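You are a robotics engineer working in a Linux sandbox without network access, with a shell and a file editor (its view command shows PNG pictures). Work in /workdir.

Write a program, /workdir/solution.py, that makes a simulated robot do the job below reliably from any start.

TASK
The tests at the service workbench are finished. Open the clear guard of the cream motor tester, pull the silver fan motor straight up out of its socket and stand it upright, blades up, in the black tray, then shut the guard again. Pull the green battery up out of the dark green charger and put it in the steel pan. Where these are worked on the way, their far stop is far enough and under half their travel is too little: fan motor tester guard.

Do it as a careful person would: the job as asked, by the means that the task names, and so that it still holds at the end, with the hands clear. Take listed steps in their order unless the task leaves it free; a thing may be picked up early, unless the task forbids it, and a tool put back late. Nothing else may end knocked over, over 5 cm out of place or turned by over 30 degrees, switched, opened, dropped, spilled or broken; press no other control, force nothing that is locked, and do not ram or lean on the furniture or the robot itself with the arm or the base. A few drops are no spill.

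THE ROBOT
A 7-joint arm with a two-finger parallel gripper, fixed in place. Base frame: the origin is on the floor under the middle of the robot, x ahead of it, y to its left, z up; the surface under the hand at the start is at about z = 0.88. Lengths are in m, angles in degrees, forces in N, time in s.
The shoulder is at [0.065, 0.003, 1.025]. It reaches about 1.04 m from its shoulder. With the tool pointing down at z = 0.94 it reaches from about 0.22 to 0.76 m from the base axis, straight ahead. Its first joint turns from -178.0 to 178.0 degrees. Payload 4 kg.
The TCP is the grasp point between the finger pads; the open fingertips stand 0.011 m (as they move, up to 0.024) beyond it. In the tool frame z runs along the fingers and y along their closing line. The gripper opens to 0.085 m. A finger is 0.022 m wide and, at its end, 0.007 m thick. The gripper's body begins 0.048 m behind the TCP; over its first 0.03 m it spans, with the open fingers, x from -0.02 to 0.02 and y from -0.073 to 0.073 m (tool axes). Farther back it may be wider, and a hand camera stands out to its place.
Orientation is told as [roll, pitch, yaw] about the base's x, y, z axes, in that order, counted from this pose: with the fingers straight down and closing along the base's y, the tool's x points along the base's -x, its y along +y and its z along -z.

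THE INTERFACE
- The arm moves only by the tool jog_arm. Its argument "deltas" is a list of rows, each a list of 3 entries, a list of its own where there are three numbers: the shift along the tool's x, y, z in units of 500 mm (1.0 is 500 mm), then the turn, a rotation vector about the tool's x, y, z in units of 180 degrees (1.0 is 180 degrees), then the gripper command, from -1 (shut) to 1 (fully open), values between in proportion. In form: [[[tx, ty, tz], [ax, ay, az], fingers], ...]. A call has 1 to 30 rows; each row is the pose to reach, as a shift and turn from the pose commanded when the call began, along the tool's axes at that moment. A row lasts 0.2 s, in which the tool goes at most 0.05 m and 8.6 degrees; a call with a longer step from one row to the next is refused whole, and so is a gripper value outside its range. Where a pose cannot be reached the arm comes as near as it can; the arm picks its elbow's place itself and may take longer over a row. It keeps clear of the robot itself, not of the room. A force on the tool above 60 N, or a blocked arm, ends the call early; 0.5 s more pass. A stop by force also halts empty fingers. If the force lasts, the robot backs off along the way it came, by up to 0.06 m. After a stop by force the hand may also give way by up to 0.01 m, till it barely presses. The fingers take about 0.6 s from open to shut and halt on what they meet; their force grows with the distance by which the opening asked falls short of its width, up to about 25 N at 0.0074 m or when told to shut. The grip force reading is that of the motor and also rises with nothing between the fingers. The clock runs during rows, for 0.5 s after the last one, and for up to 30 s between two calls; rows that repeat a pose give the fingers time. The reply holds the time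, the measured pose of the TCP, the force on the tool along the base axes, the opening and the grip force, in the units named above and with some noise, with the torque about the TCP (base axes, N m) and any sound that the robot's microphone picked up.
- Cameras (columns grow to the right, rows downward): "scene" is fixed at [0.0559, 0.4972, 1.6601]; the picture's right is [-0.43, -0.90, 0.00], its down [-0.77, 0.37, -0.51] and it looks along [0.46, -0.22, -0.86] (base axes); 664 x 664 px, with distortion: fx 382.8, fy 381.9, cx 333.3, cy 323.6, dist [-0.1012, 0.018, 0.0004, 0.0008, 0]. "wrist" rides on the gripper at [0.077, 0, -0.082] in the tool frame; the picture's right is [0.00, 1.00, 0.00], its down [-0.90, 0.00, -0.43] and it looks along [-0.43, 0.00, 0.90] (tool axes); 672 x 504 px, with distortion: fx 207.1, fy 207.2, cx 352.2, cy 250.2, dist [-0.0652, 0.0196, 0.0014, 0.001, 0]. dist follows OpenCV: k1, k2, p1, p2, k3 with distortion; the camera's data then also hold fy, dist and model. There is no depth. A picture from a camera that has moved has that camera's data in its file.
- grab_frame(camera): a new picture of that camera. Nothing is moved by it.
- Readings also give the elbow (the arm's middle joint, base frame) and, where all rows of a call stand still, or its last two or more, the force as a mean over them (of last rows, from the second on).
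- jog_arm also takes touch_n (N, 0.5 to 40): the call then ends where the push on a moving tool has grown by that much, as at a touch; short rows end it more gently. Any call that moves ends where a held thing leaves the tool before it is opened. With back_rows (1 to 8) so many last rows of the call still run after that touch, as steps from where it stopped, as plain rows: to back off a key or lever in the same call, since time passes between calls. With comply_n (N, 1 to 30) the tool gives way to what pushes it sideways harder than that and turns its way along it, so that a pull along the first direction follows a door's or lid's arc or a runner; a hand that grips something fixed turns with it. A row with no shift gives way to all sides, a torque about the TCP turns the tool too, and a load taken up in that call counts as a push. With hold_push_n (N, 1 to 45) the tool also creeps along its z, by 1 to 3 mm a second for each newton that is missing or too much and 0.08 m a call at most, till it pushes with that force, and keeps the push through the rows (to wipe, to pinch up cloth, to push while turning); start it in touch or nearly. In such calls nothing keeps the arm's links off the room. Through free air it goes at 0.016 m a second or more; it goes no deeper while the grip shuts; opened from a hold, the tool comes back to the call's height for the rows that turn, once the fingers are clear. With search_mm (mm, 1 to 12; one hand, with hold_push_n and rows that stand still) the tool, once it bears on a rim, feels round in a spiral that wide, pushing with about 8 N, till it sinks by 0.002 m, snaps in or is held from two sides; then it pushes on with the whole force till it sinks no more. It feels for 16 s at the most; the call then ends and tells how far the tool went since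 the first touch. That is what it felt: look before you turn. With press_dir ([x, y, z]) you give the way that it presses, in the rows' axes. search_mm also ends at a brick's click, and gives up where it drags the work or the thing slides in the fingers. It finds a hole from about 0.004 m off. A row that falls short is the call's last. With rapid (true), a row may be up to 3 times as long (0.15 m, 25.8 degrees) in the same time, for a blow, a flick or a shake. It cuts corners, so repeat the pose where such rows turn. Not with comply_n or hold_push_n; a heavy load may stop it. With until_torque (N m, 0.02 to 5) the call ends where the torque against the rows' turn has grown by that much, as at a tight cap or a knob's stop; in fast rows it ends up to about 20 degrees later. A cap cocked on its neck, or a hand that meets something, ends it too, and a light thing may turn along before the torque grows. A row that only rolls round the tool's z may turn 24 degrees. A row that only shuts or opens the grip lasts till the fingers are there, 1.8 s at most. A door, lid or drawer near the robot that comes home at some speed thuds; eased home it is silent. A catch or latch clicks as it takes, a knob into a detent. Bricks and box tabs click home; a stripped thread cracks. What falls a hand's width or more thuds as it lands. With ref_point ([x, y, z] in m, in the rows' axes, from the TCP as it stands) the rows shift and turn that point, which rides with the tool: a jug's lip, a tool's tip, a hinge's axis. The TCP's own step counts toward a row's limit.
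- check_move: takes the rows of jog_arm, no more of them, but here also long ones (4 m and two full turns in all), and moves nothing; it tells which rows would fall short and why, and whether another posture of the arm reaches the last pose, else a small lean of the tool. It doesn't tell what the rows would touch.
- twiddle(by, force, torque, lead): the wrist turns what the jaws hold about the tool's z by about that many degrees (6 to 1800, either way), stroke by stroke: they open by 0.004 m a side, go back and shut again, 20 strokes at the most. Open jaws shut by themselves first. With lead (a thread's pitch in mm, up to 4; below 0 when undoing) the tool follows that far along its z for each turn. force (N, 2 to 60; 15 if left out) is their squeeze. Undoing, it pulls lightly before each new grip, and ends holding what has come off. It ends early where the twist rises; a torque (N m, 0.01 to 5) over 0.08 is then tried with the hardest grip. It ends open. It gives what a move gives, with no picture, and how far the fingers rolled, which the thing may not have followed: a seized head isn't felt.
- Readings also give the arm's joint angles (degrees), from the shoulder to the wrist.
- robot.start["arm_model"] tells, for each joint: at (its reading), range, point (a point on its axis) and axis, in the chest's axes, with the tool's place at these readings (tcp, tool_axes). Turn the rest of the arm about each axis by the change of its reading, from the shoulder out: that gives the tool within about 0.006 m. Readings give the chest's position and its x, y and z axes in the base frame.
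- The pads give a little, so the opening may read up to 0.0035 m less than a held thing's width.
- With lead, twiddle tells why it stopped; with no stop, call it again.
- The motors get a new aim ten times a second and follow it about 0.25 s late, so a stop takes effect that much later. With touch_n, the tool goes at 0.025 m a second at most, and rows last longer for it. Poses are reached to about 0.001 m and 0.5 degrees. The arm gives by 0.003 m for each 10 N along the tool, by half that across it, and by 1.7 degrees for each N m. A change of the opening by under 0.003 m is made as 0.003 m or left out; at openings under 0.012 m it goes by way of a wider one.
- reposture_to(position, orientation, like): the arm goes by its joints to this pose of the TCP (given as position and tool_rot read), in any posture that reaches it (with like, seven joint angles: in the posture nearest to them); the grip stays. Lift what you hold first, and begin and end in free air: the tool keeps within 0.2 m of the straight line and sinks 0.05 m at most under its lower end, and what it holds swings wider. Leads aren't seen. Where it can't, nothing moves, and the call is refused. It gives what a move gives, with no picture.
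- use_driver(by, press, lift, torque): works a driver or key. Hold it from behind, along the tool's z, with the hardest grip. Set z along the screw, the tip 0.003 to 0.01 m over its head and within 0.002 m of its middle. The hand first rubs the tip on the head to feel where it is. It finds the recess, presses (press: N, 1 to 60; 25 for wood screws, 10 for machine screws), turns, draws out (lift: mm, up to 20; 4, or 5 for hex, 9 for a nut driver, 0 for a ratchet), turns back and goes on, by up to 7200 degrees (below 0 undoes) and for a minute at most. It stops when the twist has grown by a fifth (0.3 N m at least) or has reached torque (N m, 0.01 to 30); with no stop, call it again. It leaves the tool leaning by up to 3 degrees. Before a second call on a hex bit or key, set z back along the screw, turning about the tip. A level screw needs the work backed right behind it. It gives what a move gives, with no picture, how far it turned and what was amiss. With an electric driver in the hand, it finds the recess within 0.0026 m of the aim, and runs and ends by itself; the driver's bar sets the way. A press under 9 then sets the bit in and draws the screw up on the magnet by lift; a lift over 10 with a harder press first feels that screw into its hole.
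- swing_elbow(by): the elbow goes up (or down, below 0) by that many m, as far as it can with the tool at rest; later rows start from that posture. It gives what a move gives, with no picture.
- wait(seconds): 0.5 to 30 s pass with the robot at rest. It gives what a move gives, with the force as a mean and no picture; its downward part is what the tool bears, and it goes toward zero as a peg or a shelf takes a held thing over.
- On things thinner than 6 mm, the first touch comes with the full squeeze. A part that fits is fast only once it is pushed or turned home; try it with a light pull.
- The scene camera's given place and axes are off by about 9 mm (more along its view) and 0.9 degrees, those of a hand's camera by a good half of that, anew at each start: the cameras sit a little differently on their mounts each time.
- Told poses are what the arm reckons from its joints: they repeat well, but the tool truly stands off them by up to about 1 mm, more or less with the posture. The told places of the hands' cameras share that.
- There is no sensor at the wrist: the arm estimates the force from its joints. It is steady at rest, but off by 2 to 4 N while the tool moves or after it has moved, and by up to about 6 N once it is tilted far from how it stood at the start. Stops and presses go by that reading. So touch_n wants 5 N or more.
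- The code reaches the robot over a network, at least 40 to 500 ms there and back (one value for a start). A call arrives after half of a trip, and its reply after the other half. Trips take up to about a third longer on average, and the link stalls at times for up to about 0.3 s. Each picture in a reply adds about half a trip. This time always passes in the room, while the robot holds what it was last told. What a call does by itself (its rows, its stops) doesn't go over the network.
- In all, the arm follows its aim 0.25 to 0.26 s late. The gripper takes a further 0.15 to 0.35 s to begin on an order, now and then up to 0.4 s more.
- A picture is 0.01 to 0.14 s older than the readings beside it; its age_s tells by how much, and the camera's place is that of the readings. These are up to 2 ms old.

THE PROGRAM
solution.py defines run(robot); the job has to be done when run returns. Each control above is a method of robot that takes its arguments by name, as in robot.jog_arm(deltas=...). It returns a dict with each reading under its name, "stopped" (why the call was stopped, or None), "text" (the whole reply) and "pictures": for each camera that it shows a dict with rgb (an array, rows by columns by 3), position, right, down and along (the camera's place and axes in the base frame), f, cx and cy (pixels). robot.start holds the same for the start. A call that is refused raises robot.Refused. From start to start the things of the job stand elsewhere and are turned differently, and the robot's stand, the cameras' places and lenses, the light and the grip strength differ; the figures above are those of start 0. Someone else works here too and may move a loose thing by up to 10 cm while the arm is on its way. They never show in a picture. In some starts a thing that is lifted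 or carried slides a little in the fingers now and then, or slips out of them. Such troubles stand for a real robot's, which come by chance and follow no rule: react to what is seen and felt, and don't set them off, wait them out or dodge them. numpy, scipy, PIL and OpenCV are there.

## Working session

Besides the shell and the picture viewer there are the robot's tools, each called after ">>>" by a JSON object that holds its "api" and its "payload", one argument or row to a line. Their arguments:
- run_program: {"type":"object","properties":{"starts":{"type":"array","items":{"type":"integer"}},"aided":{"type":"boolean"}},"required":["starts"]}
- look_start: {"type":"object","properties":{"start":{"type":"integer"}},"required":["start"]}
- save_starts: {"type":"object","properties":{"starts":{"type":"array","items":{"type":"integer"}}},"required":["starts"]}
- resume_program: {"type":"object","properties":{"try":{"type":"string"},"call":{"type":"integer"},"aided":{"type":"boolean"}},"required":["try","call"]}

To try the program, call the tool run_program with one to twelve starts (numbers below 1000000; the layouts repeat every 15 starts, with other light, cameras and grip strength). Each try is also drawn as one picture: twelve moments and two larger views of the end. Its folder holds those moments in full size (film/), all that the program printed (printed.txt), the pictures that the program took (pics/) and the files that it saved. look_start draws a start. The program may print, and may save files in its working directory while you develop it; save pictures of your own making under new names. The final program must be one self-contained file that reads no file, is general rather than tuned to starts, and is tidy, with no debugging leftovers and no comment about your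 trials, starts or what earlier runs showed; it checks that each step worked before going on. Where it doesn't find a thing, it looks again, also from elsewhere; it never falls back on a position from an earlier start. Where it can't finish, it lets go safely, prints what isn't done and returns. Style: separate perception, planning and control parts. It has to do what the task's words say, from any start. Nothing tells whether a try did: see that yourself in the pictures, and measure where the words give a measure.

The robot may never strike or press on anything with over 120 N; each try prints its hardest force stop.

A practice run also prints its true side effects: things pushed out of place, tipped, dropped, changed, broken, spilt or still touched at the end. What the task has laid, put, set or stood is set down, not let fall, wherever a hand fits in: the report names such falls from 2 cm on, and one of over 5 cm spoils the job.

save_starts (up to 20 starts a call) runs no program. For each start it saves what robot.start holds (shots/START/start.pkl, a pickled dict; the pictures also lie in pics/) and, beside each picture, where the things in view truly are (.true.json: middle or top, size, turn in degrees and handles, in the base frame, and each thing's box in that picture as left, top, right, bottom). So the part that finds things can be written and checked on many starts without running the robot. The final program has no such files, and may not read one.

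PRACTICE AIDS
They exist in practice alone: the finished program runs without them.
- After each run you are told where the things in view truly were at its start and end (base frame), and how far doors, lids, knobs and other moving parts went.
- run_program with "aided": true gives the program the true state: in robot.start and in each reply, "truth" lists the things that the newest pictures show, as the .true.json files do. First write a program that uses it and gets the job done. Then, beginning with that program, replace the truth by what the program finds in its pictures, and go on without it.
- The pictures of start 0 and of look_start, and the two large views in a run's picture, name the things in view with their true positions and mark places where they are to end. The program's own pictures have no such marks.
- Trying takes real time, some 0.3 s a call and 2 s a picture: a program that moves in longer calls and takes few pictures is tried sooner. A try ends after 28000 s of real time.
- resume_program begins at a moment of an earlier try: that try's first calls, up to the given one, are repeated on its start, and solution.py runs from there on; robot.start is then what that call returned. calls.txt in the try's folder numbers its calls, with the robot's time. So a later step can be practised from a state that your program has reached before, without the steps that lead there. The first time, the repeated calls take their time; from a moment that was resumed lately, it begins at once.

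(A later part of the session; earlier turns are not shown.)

```bash
cd /workdir && cat src/p2_planning.py
```

```text
# ======================================================================================
# Planning
# ======================================================================================

FINGERS_DOWN = np.diag([1.0, -1.0, -1.0])
MAST = np.array([-0.055, 0.165])
HAND_CAMERA = np.array([0.077, 0.0, -0.082])
FULL_OPENING = 0.085
MOTOR_CARRY_Z = BENCH_Z + 0.080
BATTERY_CARRY_Z = BENCH_Z + 0.095

# Balls (x, y, z, radius) in the tool frame that cover the hand, its cameras and its fingers.
HAND_BALLS = np.array(
    [[0, 0, -z, 0.047] for z in (0.16, 0.21, 0.26)]
    + [[0, 0, -0.115, 0.042], [-0.040, 0, -0.122, 0.016], [0.088, 0, -0.092, 0.024]]
    + [[0.066, y, -0.150, 0.024] for y in (-0.03, 0.03)]
    + [[0, y, -0.075, 0.018] for y in (-0.056, 0, 0.056)])
FINGER_BALLS = np.array([[0, side * y, z, 0.016] for side in (-1, 0, 1)
                         for y, z in ((0.042, 0.008), (0.050, -0.020), (0.060, -0.045))])
TOOL_BALLS = np.vstack([HAND_BALLS, FINGER_BALLS])
LINK_RADIUS = 0.06


def leaning(heading, lean, roll=0.0):
    """Tool axes with the fingers leaning from straight down towards heading, camera on top."""
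    return rot(Z, heading) @ rot(Y, -lean) @ FINGERS_DOWN @ rot(Z, roll)


class Kinematics:
    """The arm's kinematics, for many postures at once."""

    def __init__(self, start):
        model = start["arm_model"]
        chest = Frame(np.array(start["chest position"]), np.array(start["chest axes"]).T)
        self.rest = np.array(model["at"])
        self.low, self.high = np.array(model["range"]).T
        self.points = chest.at(model["point"])
        axes = np.array(model["axis"]) @ chest.R.T
        self.axes = axes / np.linalg.norm(axes, axis=1, keepdims=True)
        self.skew = np.cross(np.eye(3), self.axes[:, None])
        self.tcp = chest.at(model["tcp"])
        self.tool_axes = Rotation.from_matrix(chest.R @ np.array(model["tool_axes"]).T).as_matrix()

    def forward(self, q):
        """The tool's position and axes, and the joints' points and axes."""
        angle = np.radians(q - self.rest)[..., None, None]
        turns = np.eye(3) + np.sin(angle) * self.skew + (1 - np.cos(angle)) * (self.skew @ self.skew)
        R, t = np.broadcast_to(np.eye(3), (len(q), 3, 3)), np.zeros((len(q), 3))
        points, axes = np.empty((2, len(q), 7, 3))
        for i in range(7):
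            points[:, i], axes[:, i] = R @ self.points[i] + t, R @ self.axes[i]
            R = R @ turns[:, i]
            t = points[:, i] - R @ self.points[i]
        return R @ self.tcp + t, R @ self.tool_axes, points, axes

    def pose(self, q):
        p, R = self.forward(q[None])[:2]
        return Frame(p[0], R[0])

    def solve(self, q, p, R, rounds, mobility=1.0):
        """Move by least joint motion, as the arm does. Gives postures, misses and agility."""
        for _ in range(rounds):
            tcp, tool, points, axes = self.forward(q)
            turn = Rotation.from_matrix(R @ tool.transpose(0, 2, 1)).as_rotvec()
            error = np.concatenate([p - tcp, 0.3 * turn], axis=1)
            miss = np.linalg.norm(error, axis=1)
            error *= (0.12 / np.maximum(miss, 0.12))[:, None]
            JT = np.concatenate([np.cross(axes, tcp[:, None] - points), 0.3 * axes], axis=2) * mobility
            JJT = JT.transpose(0, 2, 1) @ JT
            q = q + np.degrees(JT @ np.linalg.solve(JJT + 2e-4 * np.eye(6), error[..., None]))[..., 0]
        return q, miss, np.sqrt(np.abs(np.linalg.eigvalsh(JJT)[:, 0]))

    def postures(self, poses, swivels=(-40.0, 0.0, 40.0)):
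        """Elbow-up postures that reach the poses, with the index of the pose for each."""
        index = np.repeat(np.arange(len(poses)), len(swivels))
        p, R = np.array([f.p for f in poses])[index], np.array([f.R for f in poses])[index]
        wrist = p - 0.3 * R[:, :, 2] - self.points[0]
        q = np.tile([0.0, 20.0, 0.0, 90.0, 0.0, 60.0, 0.0], (len(p), 1))
        q[:, 2] = np.tile(swivels, len(poses))
        q[:, 0] = np.degrees(np.arctan2(wrist[:, 1], wrist[:, 0])) + 0.8 * q[:, 2]
        q, miss, _ = self.solve(q, p, R, 30, mobility=np.array([1, 1, 0, 1, 1, 1, 1])[:, None])
        flipped = q * [1, 1, 1, 1, 1, -1, 1] + [0, 0, 0, 0, 180, 0, 180]
        q, index = wrap(np.vstack([q, flipped])), np.tile(index, 2)
        good = (np.tile(miss, 2) < 0.002) & (self.joint_room(q) > 0)
        return q[good], index[good]

    def joint_room(self, q):
        return np.minimum(q - self.low, self.high - q).min(axis=1)


@dataclass
class Box:
    frame: Frame
    half: np.ndarray

    @staticmethod
    def within(frame, low, high):
        low, high = np.array(low), np.array(high)
        return Box(Frame(frame.at((low + high) / 2), frame.R), (high - low) / 2)

    def distance(self, points):
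        outside = np.abs(self.frame.local(points)) - self.half
        return np.linalg.norm(np.maximum(outside, 0), axis=-1) + np.minimum(outside.max(axis=-1), 0)


@dataclass
class Option:
    """One way to do a step: tool poses to pass, and how much less it is liked than the best."""
    poses: list
    cost: float = 0.0
    detail: object = None


class Planner:
    """Chooses postures and ways that keep clear of joint limits, singularities and obstacles."""

    def __init__(self, start):
        self.kinematics = Kinematics(start)
        self.scene_camera = np.array(start["pictures"]["scene"]["position"])
        self.random = np.random.default_rng(0)

    def clearance(self, q, obstacles, balls):
        """The least gap between the arm with these tool balls and the obstacles or the robot."""
        tcp, tool, joints, _ = self.kinematics.forward(q)
        parts = np.array([0.35, 0.7, 1.0])[:, None]
        links = [joints[:, [a]] + parts * (joints[:, [b]] - joints[:, [a]]) for a, b in ((1, 3), (3, 5))]
        centres = np.concatenate(links + [tcp[:, None] + balls[:, :3] @ tool.transpose(0, 2, 1)], axis=1)
        radii = np.concatenate([np.full(6, LINK_RADIUS), balls[:, 3]])
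        gap = np.minimum(centres[..., 2] - BENCH_Z, np.linalg.norm(centres[..., :2] - MAST, axis=-1) - 0.035)
        gap = np.minimum(gap, np.linalg.norm(centres - self.scene_camera, axis=-1) - 0.08)
        for obstacle in obstacles:
            gap = np.minimum(gap, obstacle.distance(centres))
        hand = centres[:, 5:]
        column = hand - joints[:, [1]]
        column[..., 2] = np.maximum(column[..., 2], 0)
        upper_arm = hand[:, :, None] - links[0][:, None, :2]
        own = np.minimum(np.linalg.norm(column, axis=-1), np.linalg.norm(upper_arm, axis=-1).min(axis=2))
        gap[:, 5:] = np.minimum(gap[:, 5:], own - 0.07)
        return (gap - radii).min(axis=1)

    def choose(self, options, obstacles, now, balls=HAND_BALLS, stay=False):
        """The best option and the posture to begin it in; with stay, that is the present one."""
        if not options:
            raise Unfinished("there is no room for the fingers")
        if stay:
            q, index = np.tile(now, (len(options), 1)), np.arange(len(options))
        else:
            q, index = self.kinematics.postures([option.poses[0] for option in options])
        if not len(q):
            raise Unfinished("it is out of reach")
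        p = np.array([[f.p for f in option.poses] for option in options])[index]
        R = np.array([[f.R for f in option.poses] for option in options])[index]
        first, safety = q, np.ones(len(q))
        for k in range(p.shape[1]):
            q, miss, agility = self.kinematics.solve(q, p[:, k], R[:, k], 5)
            safety = np.minimum.reduce([
                safety, (0.004 - miss) / 0.002, (self.kinematics.joint_room(q) - 3) / 12,
                (agility - 0.015) / 0.045, self.clearance(q, obstacles, balls) / 0.025])
        cost = np.array([option.cost for option in options])[index]
        cost += np.abs(first - now).max(axis=1) / 1500 + np.abs(first[:, 2]) / 800
        best = np.argmax(np.where(safety > 0, np.sqrt(np.abs(safety)) - cost, -np.inf))
        self.safety = safety[best]
        if safety[best] <= 0:
            raise Unfinished("there is no clear way for the arm")
        return options[index[best]], first[best]

    def route(self, now, goal, obstacles):
        """Postures to pass on a clear way through joint space from now to goal."""
        def clear(starts, ends, room):
            """Which straight ways keep their distance; close to their start, room is enough."""
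            parts = np.linspace(0, 1, 16)[:, None]
            ways = starts[..., None, :] + parts * (ends - starts)[:, None]
            gap = self.clearance(ways.reshape(-1, 7), obstacles, TOOL_BALLS).reshape(len(ends), -1)
            return (gap >= np.minimum(room + 0.15 * parts.T, 0.05)).all(axis=1)

        def length(a, b):
            return np.linalg.norm(a - b, axis=-1)

        rooms = self.clearance(np.array([now, goal]), obstacles, TOOL_BALLS) - 0.005
        spread = np.linspace(0, 1, 200)[:, None] * [50, 45, 40, 45, 50, 60, 60]
        for share in (0.0, 0.0, 0.5, 0.5, 0.5, 0.5):
            middles = now + (0.5 + self.random.uniform(-share, share, (len(spread), 1))) * (goal - now)
            vias = middles + spread * self.random.normal(size=spread.shape)
            vias = np.clip(vias, self.kinematics.low + 5, self.kinematics.high - 5)
            leaving, arriving = clear(now, vias, rooms[0]), clear(goal, vias, rooms[1])
            if (leaving & arriving).any():
                best = np.argmin(np.where(leaving & arriving, length(now, vias) + length(vias, goal), np.inf))
                return [vias[best], goal] if best or share else [goal]
            if share and leaving.any() and arriving.any():
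                firsts, seconds = self.random.choice(vias[leaving], 300), self.random.choice(vias[arriving], 300)
                total = length(now, firsts) + length(firsts, seconds) + length(seconds, goal)
                total[~clear(firsts, seconds, 0.05)] = np.inf
                if np.isfinite(total.min()):
                    return [firsts[total.argmin()], seconds[total.argmin()], goal]
        raise Unfinished("there is no clear way for the arm")

    def hops(self, now, goal):
        """Split a straight way in joint space until the tool runs nearly straight in each part."""
        tcp = self.kinematics.forward(np.linspace(now, goal, 9))[0]
        off = tcp - np.linspace(tcp[0], tcp[-1], 9)
        if np.linalg.norm(off, axis=1).max() < 0.08 and tcp[:, 2].min() > tcp[[0, -1], 2].min() - 0.02:
            return [goal]
        middle = (now + goal) / 2
        return self.hops(now, middle) + self.hops(middle, goal)


# ---- What is in the way

def walls(frame, size):
    for axis, side in itertools.product((0, 1), (-1, 1)):
        low, high = size * [-0.5, -0.5, 0], size * [0.5, 0.5, 1]
        low[axis], high[axis] = side * size[axis] / 2 + np.array([-0.002, 0.002])
        yield Box.within(frame, low, high)


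def controls(things):
    """The keys and switches, which nothing may touch or fall on."""
    extents = {"tester": ([-0.19, -0.115, 0], [-0.15, -0.02, DECK_Z + 0.012]),
               "charger": ([-0.066, -0.165, 0], [-0.026, -0.138, BAY_Z + 0.012])}
    return [Box.within(things[name], *extent) for name, extent in extents.items() if name in things]


def obstacles_of(things, guard_angle):
    """Boxes round the things that are known. The room well behind the tester counts as a wall."""
    boxes = controls(things)
    if "tester" in things:
        boxes += [Box.within(things["tester"], [-0.208, -0.128, 0], [0.128, 0.128, DECK_Z]),
                  Box.within(things["tester"], [0.29, -2, 0], [1, 2, 2])]
    if "tester" in things and guard_angle is not None:
        guard = swung(things["tester"], guard_angle)
        boxes += [Box.within(guard, [-0.105, -0.105, DECK_Z], [0.105, 0.105, 0.156]),
                  Box.within(guard, [-0.142, -0.056, 0.106], [-0.105, 0.056, 0.118])]
    if "charger" in things:
        boxes.append(Box.within(things["charger"], [-0.108, -0.167, 0], [0.058, 0.046, BAY_Z]))
    for name, size in (("tray", TRAY_SIZE), ("pan", PAN_SIZE)):
        if name in things:
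            boxes += walls(things[name], size)
    return boxes


# Between steps the arm stays above whatever else stands on the bench.
CLUTTER = Box.within(BASE, [-2, -2, 0], [2, 2, BENCH_Z + 0.12])


# ---- Looking, and working the guard

def look_options(point, distance, headings=range(0, 360, 30), best_lean=0):
    """Poses from which the hand camera sees the point above the fingers."""
    options = []
    for heading, lean in itertools.product(headings, (-10, 5, 20, 35)):
        R = leaning(heading, lean)
        pose = Frame(point - R @ (HAND_CAMERA + distance * Z), R)
        options.append(Option([pose], abs(lean - best_lean) / 200, heading))
    return options


def handle_pose(tester, angle, style):
    """The tool's pose for holding the handle bar; the bar rolls between the pads on the arc."""
    lean_shut, lean_open, skew, roll = style
    lean = lean_shut + (lean_open - lean_shut) * angle / GUARD_OPEN
    R = tester.R @ rot(Y, -lean) @ rot(X, skew) @ FINGERS_DOWN @ rot(Z, roll)
    return Frame(swung(tester, angle).at(HANDLE), R).backed(0.003)


def guard_options(tester, start, end):
    """Ways to take the handle at one angle of the guard and swing it to another."""
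    options = []
    for style in itertools.product((35, 50, 60), (45, 55), (-25, -12, 0, 12, 25), (-90, 90)):
        arc = [handle_pose(tester, angle, style) for angle in np.linspace(start, end, 9)]
        cost = abs(style[0] - 50) / 300 + abs(style[1] - 45) / 200 + abs(style[2]) / 500
        options.append(Option([arc[0].backed(0.13)] + arc + [arc[-1].backed(0.13)], cost, style))
    return options


# ---- Taking and placing

@dataclass
class Grasp:
    """A way to take a thing. Its frame lies under the thing's middle, with x away from the hand."""
    frame: Frame
    size: np.ndarray
    approach: list  # tool poses in that frame, from clear above down to the grip
    opening: float
    carry_z: float
    cost: float

    @property
    def grip(self):
        return self.approach[-1]

    def way_in(self):
        return [self.frame @ pose for pose in self.approach]

    def way_up(self):
        """The thing's frames as it goes straight up and is then held level."""
        middle = self.frame.at(self.size[2] / 2 * Z)
        level = Frame(middle, self.frame.R).levelled().at_height(max(self.carry_z, self.frame.p[2] + 0.03))
        room = 0.025 * min(1, self.frame.tilt / 25)
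        return [self.frame.shifted((level.p[2] + self.size[2] / 2 + room - middle[2]) * Z), level]

    def finger_gap(self, obstacles):
        """How near the open fingers come to anything on the way in."""
        y = self.opening / 2
        points = [[x, side * (y + out), z] for x in (-0.011, 0.011) for side in (-1, 1)
                  for out, z in ((0.004, 0.011), (0.007, -0.01), (0.015, -0.03))]
        way = self.way_in()
        points = np.array([a.towards(b, part).at(points) for a, b in zip(way, way[1:]) for part in (0.3, 0.6, 1)])
        return min([points[..., 2].min() - BENCH_Z] + [box.distance(points).min() for box in obstacles])


def way_past(start, end, boxes):
    """Points along a short level way from start to end that avoids passing over the boxes."""
    parts = np.linspace(0, 1, 13)[1:, None]
    bulges = [np.cross(Z, end - start) * share for share in np.linspace(-0.5, 0.5, 21)]
    ways = np.array([start + parts * (end - start) + np.sin(np.pi * parts) * bulge for bulge in bulges])
    over = sum(box.distance(ways * [1, 1, 0] + BENCH_Z * Z) < 0.045 for box in boxes)
    return ways[np.argmin(over.sum(axis=1) + 3 * np.abs(np.linspace(-1, 1, 21)))]


def deliveries(held, grip, places, things):
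    """Ways to carry a thing from the frame held to one of the places and to leave it there."""
    for place, leaving, cost in places:
        way = way_past(held.p, place.at_height(held.p[2]).p, controls(things))
        for timing in (0.5, 1, 2):
            turns = wrap(place.yaw - held.yaw) * (np.arange(1, len(way) + 1) / len(way)) ** timing
            carry = [Frame(point, rot(Z, turn) @ held.R) @ grip for point, turn in zip(way, turns)]
            yield Option(carry + leaving, cost + 0.02 * (timing != 1), (carry, place))


def transfers(grasps, places, things, obstacles, failed):
    """Ways to take a thing and deliver it. Grasps like the failed ones are liked less."""
    options = []
    for grasp in grasps:
        gap = grasp.finger_gap(obstacles)
        if gap < -0.002:
            continue
        way_in, way_up = grasp.way_in(), grasp.way_up()
        lead = way_in + [frame @ grasp.grip for frame in way_up]
        cost = grasp.cost + 30 * max(0.008 - gap, 0)
        cost += 0.3 * sum(np.linalg.norm(pose.turn_to(way_in[-1])) < 30 for pose in failed)
        options += [Option(lead + option.poses, cost + option.cost, grasp)
                    for option in deliveries(way_up[-1], grasp.grip, places(way_up[-1], grasp, things), things)]
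    return options


def facing_motor(distance, height, lean):
    """A tool pose in the motor's frame, with the fingers level with each other."""
    return Frame(np.array([-distance, 0.0, height]), leaning(0, lean))


# The fingers pass under the blades, the palm stops short of them, and the way out clears the tray's rim.
MOTOR_APPROACH = [facing_motor(*step) for step in
                  ((0.125, 0.18, 55), (0.105, 0.07, 60), (0.068, 0.037, 64), (0.0255, 0.032, 64))]
MOTOR_RETREAT = [facing_motor(*step) for step in ((0.070, 0.0565, 60), (0.105, 0.080, 58), (0.100, 0.17, 35))]


def motor_grasps(motor):
    return [Grasp(motor @ Frame.upright(0, 0, 0, side), MOTOR_SIZE, MOTOR_APPROACH, FULL_OPENING, MOTOR_CARRY_Z, 0.0)
            for side in (0, 90, 180, 270)]


def motor_landing(place, grip):
    """The tool's pose when the motor lands; it is tipped on its far edge to keep the hand off the rim."""
    lean = np.degrees(np.arccos(-grip.R[2, 2]))
    tip, edge = rot(Y, np.clip(lean - 59, 0, 20)), MOTOR_SIZE[0] / 2 * X
    return place @ Frame(edge - tip @ edge, tip) @ grip


def motor_leaving(place, grip):
    return [motor_landing(place, grip)] + [place @ pose for pose in MOTOR_RETREAT]


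def seat_places(held, grasp, things):
    """The motor's socket, where it can wait."""
    for side in (0, 90, 180, 270):
        place = things["tester"] @ Frame.upright(0, 0, DECK_Z, side)
        yield place, motor_leaving(place, grasp.grip), abs(wrap(side)) / 500


def tray_places(held, grasp, things):
    """Places in the tray, best with the hand coming over one of its long walls."""
    for side, turn in itertools.product((0, 90, 180, 270), (-16, -8, 0, 8, 16)):
        lengthwise = side % 180 == 0
        place = things["tray"] @ Frame.upright(0, 0, FLOOR_Z, side)
        place = place @ Frame.upright(0.02 if lengthwise else 0.004, 0, 0, turn)
        if abs(wrap(place.yaw - held.yaw)) < 140:
            cost = lengthwise + abs(turn) / 100 + abs(wrap(place.yaw - held.yaw)) / 1000
            yield place, motor_leaving(place, grasp.grip), cost


def battery_grasps(battery):
    """Grasps over any face that is turned upwards, best across a narrow side."""
    for turn, lean in itertools.product(Rotation.create_group("O").as_matrix(), (-25, -12, 0, 12, 25)):
        size = np.abs(turn.T) @ BATTERY_SIZE
        frame = (battery @ Frame(np.zeros(3), turn)).backed(size[2] / 2)
        if frame.tilt < 55:
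            grip = Frame((size[2] - 0.014) * Z, leaning(0, lean))
            approach = [grip.backed(distance) for distance in (0.16, 0.08, 0.04, 0.0)]
            cost = abs(lean) / 200 + frame.tilt / 200 + 0.5 * (size[1] > 0.06)
            yield Grasp(frame, size, approach, min(size[1] + 0.022, FULL_OPENING), BATTERY_CARRY_Z, cost)


def pan_places(held, grasp, things):
    for turn in (-90, -45, 0, 45, 90):
        place = Frame(things["pan"].at(FLOOR_Z * Z), rot(Z, turn) @ held.R)
        yield place, [place @ grasp.grip, (place @ grasp.grip).shifted(0.15 * Z)], abs(turn) / 500


def rests_in(point, container, size, height):
    """Whether a thing's middle is inside the container, no higher than height above its floor."""
    local = container.local(point)
    return bool((np.abs(local[:2]) < size[:2] / 2 - 0.02).all() and local[2] < FLOOR_Z + height)
```

```bash
cd /workdir && cat src/p3_control.py src/p4_job.py
```

```text
# ======================================================================================
# Control
# ======================================================================================

READING_ZERO = np.diag([-1.0, 1.0, -1.0])


class Arm:
    """Sends tool poses to the robot and keeps track of what is commanded."""

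    def __init__(self, robot):
        self.robot = robot
        self.width = FULL_OPENING
        self._take(robot.start)

    def _take(self, reply, commanded=None):
        self.reply = reply
        turn = Rotation.from_euler("xyz", reply["tool_rot"], degrees=True).as_matrix()
        self.pose = Frame(np.array(reply["position"]), turn @ READING_ZERO)
        self.commanded = commanded or self.pose
        self.joints = np.array(reply["joint angles"])
        self.opening = reply["opening"]

    def _call(self, control, **arguments):
        try:
            return control(**arguments)
        except self.robot.Refused as refusal:
            raise Unfinished(f"the robot refused a move: {refusal}") from refusal

    def _send(self, poses, bound=False, **manner):
        """Run one row for each pose. True if the last one was reached without a stop."""
        base, fingers = self.commanded, 2 * self.width / FULL_OPENING - 1
        rows = [[(base.local(f.p) / 0.5).tolist(), (base.turn_to(f) / 180).tolist(), fingers] for f in poses]
        reply = self._call(self.robot.jog_arm, deltas=rows, **manner)
        done = not reply["stopped"] and "out of reach" not in reply["text"]
        self._take(reply, poses[-1] if done and bound else None)
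        return done

    def follow(self, poses, step=0.03, bound=False, **manner):
        """Pass through the poses, easing in and out. bound: the hand holds a fixed thing."""
        way = [self.commanded] + list(poses)
        legs = [max(np.linalg.norm(b.p - a.p) / step, np.linalg.norm(a.turn_to(b)) / 7, 1e-6)
                for a, b in zip(way, way[1:])]
        marks = np.concatenate([[0], np.cumsum(legs)])
        speeds = np.ones(int(np.ceil(marks[-1])) + 1)
        speeds[[0, -1]] = 0.5
        places = np.interp(np.cumsum(speeds) / speeds.sum() * marks[-1], marks, np.arange(len(way)))
        leg = np.minimum(places.astype(int), len(legs) - 1)
        rows = [way[k].towards(way[k + 1], place - k) for k, place in zip(leg, places)]
        calls = np.array_split(np.arange(len(rows)), int(np.ceil(len(rows) / 30)))
        return all(self._send([rows[i] for i in call], bound, **manner) for call in calls)

    def feel(self, pose, force=7.0):
        """Creep to the pose. True if something was touched on the way."""
        return not self.follow([pose], step=0.004, touch_n=force)

    def set_fingers(self, width, bound=False):
        self.width = width
        self._send([self.commanded], bound)

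    def holds(self, width):
        return self.width == 0 and abs(self.opening - width) < 0.007

    def lower(self, landing):
        """Lower a held thing until it bears on something; an early touch counts once it is felt twice."""
        while True:
            before = self.pose
            touched = self.feel(landing.shifted(-0.012 * Z), 6.0)
            if not touched or self.pose.distance(before) < 0.005 or self.pose.p[2] < landing.p[2] + 0.005:
                return

    def reposture(self, pose, joints):
        angles = Rotation.from_matrix(pose.R @ READING_ZERO).as_euler("xyz", degrees=True)
        self._take(self._call(self.robot.reposture_to, position=pose.p.tolist(), orientation=angles.tolist(),
                              like=joints.tolist()))
        return not self.reply["stopped"]

    def rest(self):
        self._take(self.robot.wait(seconds=0.5), self.commanded)



# ======================================================================================
# The job
# ======================================================================================

ATTEMPTS = 6
HANDLE_OPENING = 0.032
LOOK_DISTANCE = {"tester": 0.36, "charger": 0.29, "tray": 0.30, "pan": 0.33}


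def require(condition, trouble):
    if not condition:
        raise Unfinished(trouble)


class Job:
    def __init__(self, robot):
        self.arm, self.eyes, self.planner = Arm(robot), Eyes(robot), Planner(robot.start)
        self.overview = View(robot.start["pictures"]["scene"], self.eyes.scene_camera)
        self.scene_calibrated = False
        self.things = {}
        self.guard = 0.0
        self.engaged = False  # the hand is down among the things
        self.load = None      # the grasp in which a thing is held

    # ---- Getting about

    def obstacles(self):
        return obstacles_of(self.things, self.guard)

    def go(self, options, obstacles=None, balls=HAND_BALLS):
        """Choose one of the options and bring the empty hand to its first pose."""
        option, posture = self.planner.choose(options, obstacles or self.obstacles(), self.arm.joints, balls)
        for via in self.planner.route(self.arm.joints, posture, self.obstacles() + [CLUTTER]):
            for hop in self.planner.hops(self.arm.joints, via):
                require(self.arm.reposture(self.planner.kinematics.pose(hop), hop), "the arm was stopped")
        return option

    def let_go(self):
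        """Put down whatever is held, right where the hand is, and draw the hand clear."""
        arm = self.arm
        if self.load and arm.opening > 0.02:
            arm.lower(arm.pose.at_height(BENCH_Z + self.load.grip.p[2]))
        if self.engaged:
            if arm.width == 0 and arm.opening > 0.004:
                arm.set_fingers(min(arm.opening + 0.02, FULL_OPENING))
            arm.feel(arm.pose.backed(0.05), 10.0)
            arm.follow([arm.pose.backed(0.04), arm.pose.backed(0.05).shifted(0.07 * Z)])
            arm.set_fingers(FULL_OPENING)
        self.load, self.engaged = None, False

    # ---- Looking

    def view(self):
        self.arm.rest()
        return self.eyes.hand_view()

    def looks(self, point, distance, count=1, headings=range(0, 360, 30), best_lean=0):
        """Views of the point from up to count different sides, as far as the arm gets there."""
        views = []
        while len(views) < count:
            try:
                heading = self.go(look_options(point, distance, headings, best_lean), balls=TOOL_BALLS).detail
            except Unfinished:
                break
            views.append(self.view())
            headings = [other for other in headings if abs(wrap(other - heading)) > 80]
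        return views

    def survey(self):
        """Ever more views of the room: first from the scene camera, then from all round the robot."""
        yield self.overview
        yield self.eyes.scene_view()
        for bearing in (0, -50, 50, -100, 100, -150, 150):
            for view in self.looks(rot(Z, bearing) @ (0.45 * X) + BENCH_Z * Z, 0.45):
                yield view
                yield self.eyes.scene_view()

    def guesses(self, name):
        if name in self.things:
            yield self.things[name]
        for view in self.survey():
            yield self.eyes.find_level(name, [view], 0.1 * X, 0.8, leniency=0.05)

    def locate(self, name, hidden=()):
        """Measure a thing on the bench from close by, with the hidden solids left out of the picture."""
        for guess in filter(None, self.guesses(name)):
            for _ in range(2):
                views = [view.without(hidden) for view in self.looks(guess.at(0.03 * Z), LOOK_DISTANCE[name])]
                pose = views and self.eyes.find_level(name, views, guess.p, 0.15)
                if not pose:
                    break
                self.things[name] = pose
                if pose.distance(guess) < 0.05:
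                    return views
                guess = pose
        raise Unfinished(f"the {name} was not found")

    def seek(self, name, near):
        """Find a loose thing in whatever way it lies. Gives its pose and close views of it."""
        near = near * [1, 1, 0] + (BENCH_Z + 0.05) * Z
        sweeps = [(near, 0.30, 0.15), (near, 0.40, 0.30)]
        sweeps += [(near + rot(Z, bearing) @ (0.2 * X), 0.33, 0.2) for bearing in range(0, 360, 90)]
        for point, distance, radius in sweeps:
            views = self.looks(point, distance, 3, best_lean=20)
            pose = views and self.eyes.find_loose(name, views, point, radius)
            if pose:
                views = self.looks(pose.p, 0.24, 3, best_lean=35) or views
                pose = self.eyes.find_loose(name, views, pose.p, 0.02)
            if pose:
                return pose, views
        raise Unfinished(f"the {name} was not found")

    def has_moved(self, name, load):
        """Look past the held thing's solids whether the container is still there; note its new place."""
        views = [self.view().without(load)]
        if self.scene_calibrated:
            centres, radii = self.planner.body(self.arm.joints[None], TOOL_BALLS)
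            arm = [ball(centre, radius + 0.005) for centre, radius in zip(centres[0], radii)]
            views.append(self.eyes.scene_view().without(load + arm))
        old = self.things[name]
        for view in views:
            pose = self.eyes.find_level(name, [view], old.p, 0.13)
            if pose:
                moved = pose.distance(old) > 0.012 or abs(wrap(pose.yaw - old.yaw, 180)) > 10
                if moved and quality(MODELS[name], [view], old) < quality(MODELS[name], [view], pose) - 0.15:
                    self.things[name] = pose
                    return True
                return False
        return False

    def take_stock(self):
        """Find the things, and use the tester to correct both cameras."""
        self.locate("tester")
        for _ in range(3):
            tester = self.things["tester"]
            views = [view for distance, sides in ((0.36, (-30, 0, 30)), (0.30, (-120, -90, 90, 120)))
                     for view in self.looks(tester.at([-0.04, 0, DECK_Z]), distance, 1, tester.yaw + np.array(sides))]
            tester = len(views) == 2 and self.eyes.calibrate_hand(views, tester)
            if tester:
                break
        require(tester, "the tester could not be measured")
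        self.things["tester"] = tester
        views = [self.overview]
        for name in ("charger", "pan", "tray"):
            self.locate(name)
            views.append(self.eyes.scene_view())
        self.scene_calibrated = self.eyes.calibrate_scene(views, self.things)

    # ---- The guard

    def measure_guard(self):
        tester = self.things["tester"]
        angle = self.eyes.guard_angle([self.view()], tester)
        if angle is None:
            views = self.looks(tester.at([0, 0, 0.2]), 0.35, 2, best_lean=20)
            angle = self.eyes.guard_angle(views, tester) if views else None
        require(angle is not None, "the guard's handle was not found")
        self.guard = 0.0 if angle < 2 else GUARD_OPEN if angle > GUARD_OPEN - 3 else angle

    def swing_guard(self, goal):
        arm, tester = self.arm, self.things["tester"]
        style = self.go(guard_options(tester, self.guard, goal), obstacles_of(self.things, None)).detail
        self.measure_guard()
        arc = [handle_pose(tester, angle, style) for angle in np.linspace(self.guard, goal, 20)]
        arm.set_fingers(HANDLE_OPENING)
        self.engaged = True
        require(arm.follow([arc[0].backed(0.03)]) and not arm.feel(arc[0]), "the hand did not get to the handle")
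        arm.set_fingers(0, bound=True)
        require(arm.holds(HANDLE_THICKNESS), "the fingers missed the handle")
        require(arm.follow(arc[1:-1], step=0.02, bound=True), "the guard stuck")
        beyond = handle_pose(tester, goal + (1 if goal else -2), style)
        arm.follow([beyond], step=0.003, bound=True, touch_n=15)
        arm.set_fingers(HANDLE_OPENING)
        require(arm.follow([arc[-1].backed(0.13)]), "the hand did not get off the handle")
        arm.set_fingers(FULL_OPENING)
        self.engaged = False

    def set_guard(self, goal):
        for _ in range(ATTEMPTS):
            self.attempt(self.swing_guard, goal)
            self.measure_guard()
            if self.guard == goal:
                return
        raise Unfinished("the guard did not get there")

    def attempt(self, action, *arguments):
        """Run an action. If it goes wrong, let go and give False."""
        try:
            action(*arguments)
            return True
        except Unfinished as trouble:
            print(f"Looking again, because {trouble}.")
            self.let_go()
            return False

    # ---- Taking and placing

    def take(self, grasp):
        """From the second pose of the way in: grip the thing and lift it straight up."""
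        arm, way = self.arm, grasp.way_in()
        self.failed_grasps.append(way[-1])
        arm.set_fingers(grasp.opening)
        require(arm.follow(way[1:-1]), "the hand was stopped on its way in")
        arm.feel(way[-1])
        require(arm.pose.distance(way[-1]) < 0.008, "the fingers met something on their way in")
        arm.set_fingers(0, bound=True)
        require(arm.holds(grasp.size[1]), "the fingers did not close on it squarely")
        self.failed_grasps.pop()
        self.load = grasp
        self.move_load([frame @ grasp.grip for frame in grasp.way_up()], step=0.006, bound=True)

    def move_load(self, poses, **manner):
        arrived = self.arm.follow(poses, **manner)
        self.last_held = self.arm.pose.p
        require(self.arm.opening > self.load.size[1] - 0.012, "it slipped out of the fingers")
        require(arrived, "the arm was stopped while it carried it")

    def bring(self, places, container, solids):
        """Carry the load over the container, following that if it has been moved. Gives the place."""
        for _ in range(3):
            held = (self.arm.commanded @ self.load.grip.inverse()).levelled()
            options = list(deliveries(held, self.load.grip, places(held, self.load, self.things), self.things))
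            carry, place = self.planner.choose(options, self.obstacles(), self.arm.joints, stay=True)[0].detail
            self.move_load(carry, step=0.02)
            if not self.has_moved(container, solids(self.arm.pose @ self.load.grip.inverse())):
                return place
        raise Unfinished(f"the {container} does not stay in its place")

    def set_down(self, landing, leeway):
        """Lower the load and open the fingers, unless it bears on something more than leeway too high."""
        arm = self.arm
        self.move_load([landing.shifted(0.045 * Z)], step=0.01)
        arm.lower(landing)
        self.last_held = arm.pose.p
        require(arm.opening > self.load.size[1] - 0.012, "it slipped out of the fingers")
        if arm.pose.p[2] > landing.p[2] + leeway:
            self.move_load([landing.shifted(0.07 * Z)], step=0.01)
            return False
        arm.set_fingers(self.load.opening)
        self.load = None
        return True

    # ---- The motor

    def transfer_motor(self, motor):
        arm = self.arm
        options = transfers(motor_grasps(motor), motor_places, self.things, self.obstacles(), self.failed_grasps)
        grasp = self.go(options).detail
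        views = [self.view()]
        self.engaged = True
        require(arm.follow(grasp.way_in()[1:2]), "the hand was stopped on its way in")
        expected = grasp.frame.backed(-FAN_Z)
        fan = self.eyes.find_near("fan", views + [self.view()], expected, 0.01)
        require(fan and fan.distance(expected) < 0.012, "the motor is not where it was thought to be")
        if fan.distance(expected) > 0.003:
            grasp.frame = grasp.frame.shifted(fan.p - expected.p)
        self.take(grasp)
        for _ in range(2):
            place = self.bring(motor_places, "tray", lambda held: motor_solids(held.backed(-FAN_Z)))
            if self.set_down(motor_landing(place, self.motor_grip()), 0.015):
                break
        require(not self.load, "the motor does not go down into the tray")
        retreat = [place @ pose for pose in MOTOR_RETREAT]
        arm.feel(retreat[0], 8.0)
        require(arm.follow(retreat[1:2]), "the hand was stopped on its way out")
        self.views = [self.view()]
        require(arm.follow(retreat[2:]), "the hand was stopped on its way out")
        self.views.append(self.view())
        self.engaged, self.left = False, place.backed(-FAN_Z)

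    def motor_grip(self):
        """The tool's pose in the held motor's frame, which changes if that slides in the fingers."""
        view = self.view()
        held = self.arm.pose @ self.load.grip.inverse()
        fan = self.eyes.find_near("fan", [view], held.backed(-FAN_Z), 0.02)
        if not fan:
            return self.load.grip
        tilt = Rotation.align_vectors(fan.R[:, 2], held.R[:, 2])[0].as_matrix()
        return Frame(fan.p, tilt @ held.R).backed(FAN_Z).inverse() @ self.arm.pose

    def move_motor(self):
        motor, hidden = self.things["tester"].shifted(DECK_Z * Z), []
        self.failed_grasps, self.last_held = [], motor.p
        for _ in range(ATTEMPTS):
            self.locate("tray", hidden)
            fan = self.attempt(self.transfer_motor, motor) and self.eyes.find_near("fan", self.views, self.left, 0.03)
            if not (fan and self.motor_stands(fan, self.views)):
                fan, self.views = self.seek("fan", self.last_held)
            if self.motor_stands(fan, self.views):
                return
            motor, hidden, self.last_held = self.eyes.motor_under(fan, self.views), motor_solids(fan), fan.p
        raise Unfinished("the motor does not stand in the tray")

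    def motor_stands(self, fan, views):
        tray = self.eyes.find_level("tray", [view.without(motor_solids(fan)) for view in views], fan.p, 0.07, leniency=0.15)
        return bool(tray) and fan.tilt < 7 and rests_in(fan.p, tray, TRAY_SIZE, FAN_Z + 0.01)

    # ---- The battery

    def transfer_battery(self, battery):
        arm = self.arm
        options = transfers(battery_grasps(battery), battery_places, self.things, self.obstacles(), self.failed_grasps)
        grasp = self.go(options).detail
        self.engaged = True
        self.take(grasp)
        relation = grasp.frame.inverse() @ battery
        for _ in range(2):
            place = self.bring(battery_places, "pan", lambda held: battery_solids(held @ relation))
            if self.set_down(place @ grasp.grip, 0.038):
                break
        require(not self.load, "the battery does not go down into the pan")
        require(arm.follow([arm.pose.backed(0.04), (place @ grasp.grip).shifted(0.15 * Z)]), "the hand was stopped on its way out")
        arm.set_fingers(FULL_OPENING)
        self.engaged, self.left = False, place @ relation

    def move_battery(self):
        views = self.locate("charger")
        middle = self.things["charger"].at([-0.02, -0.05, 0])
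        battery = self.eyes.find_level("battery", views, middle, 0.1, BENCH_Z + BAY_Z + BATTERY_SIZE[2] / 2)
        battery, hidden = battery or self.seek("battery", middle)[0], []
        self.failed_grasps, self.last_held = [], battery.p
        for _ in range(ATTEMPTS):
            self.locate("pan", hidden)
            done = self.attempt(self.transfer_battery, battery)
            views = self.looks(self.left.p, 0.27, 2, best_lean=20) if done else []
            battery = views and self.eyes.find_loose("battery", views, self.left.p, 0.06)
            if not (battery and self.battery_lies(battery, views)):
                battery, views = self.seek("battery", self.last_held)
            if self.battery_lies(battery, views):
                return
            hidden, self.last_held = battery_solids(battery), battery.p
        raise Unfinished("the battery does not lie in the pan")

    def battery_lies(self, battery, views):
        pan = self.eyes.find_level("pan", [view.without(battery_solids(battery)) for view in views], battery.p, 0.12, leniency=0.1)
        return bool(pan) and rests_in(battery.p, pan, PAN_SIZE, 0.045)


def run(robot):
    job = Job(robot)
    steps = [("find the things", job.take_stock),
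             ("open the guard", lambda: job.set_guard(GUARD_OPEN)),
             ("stand the motor in the tray", job.move_motor),
             ("shut the guard", lambda: job.set_guard(0.0)),
             ("put the battery in the pan", job.move_battery)]
    for index, (_, step) in enumerate(steps):
        try:
            step()
        except Unfinished as trouble:
            print(f"Stopped, because {trouble}. Not done: {'; '.join(name for name, _ in steps[index:])}.")
            job.let_go()
            return
    print("The job is done.")
```

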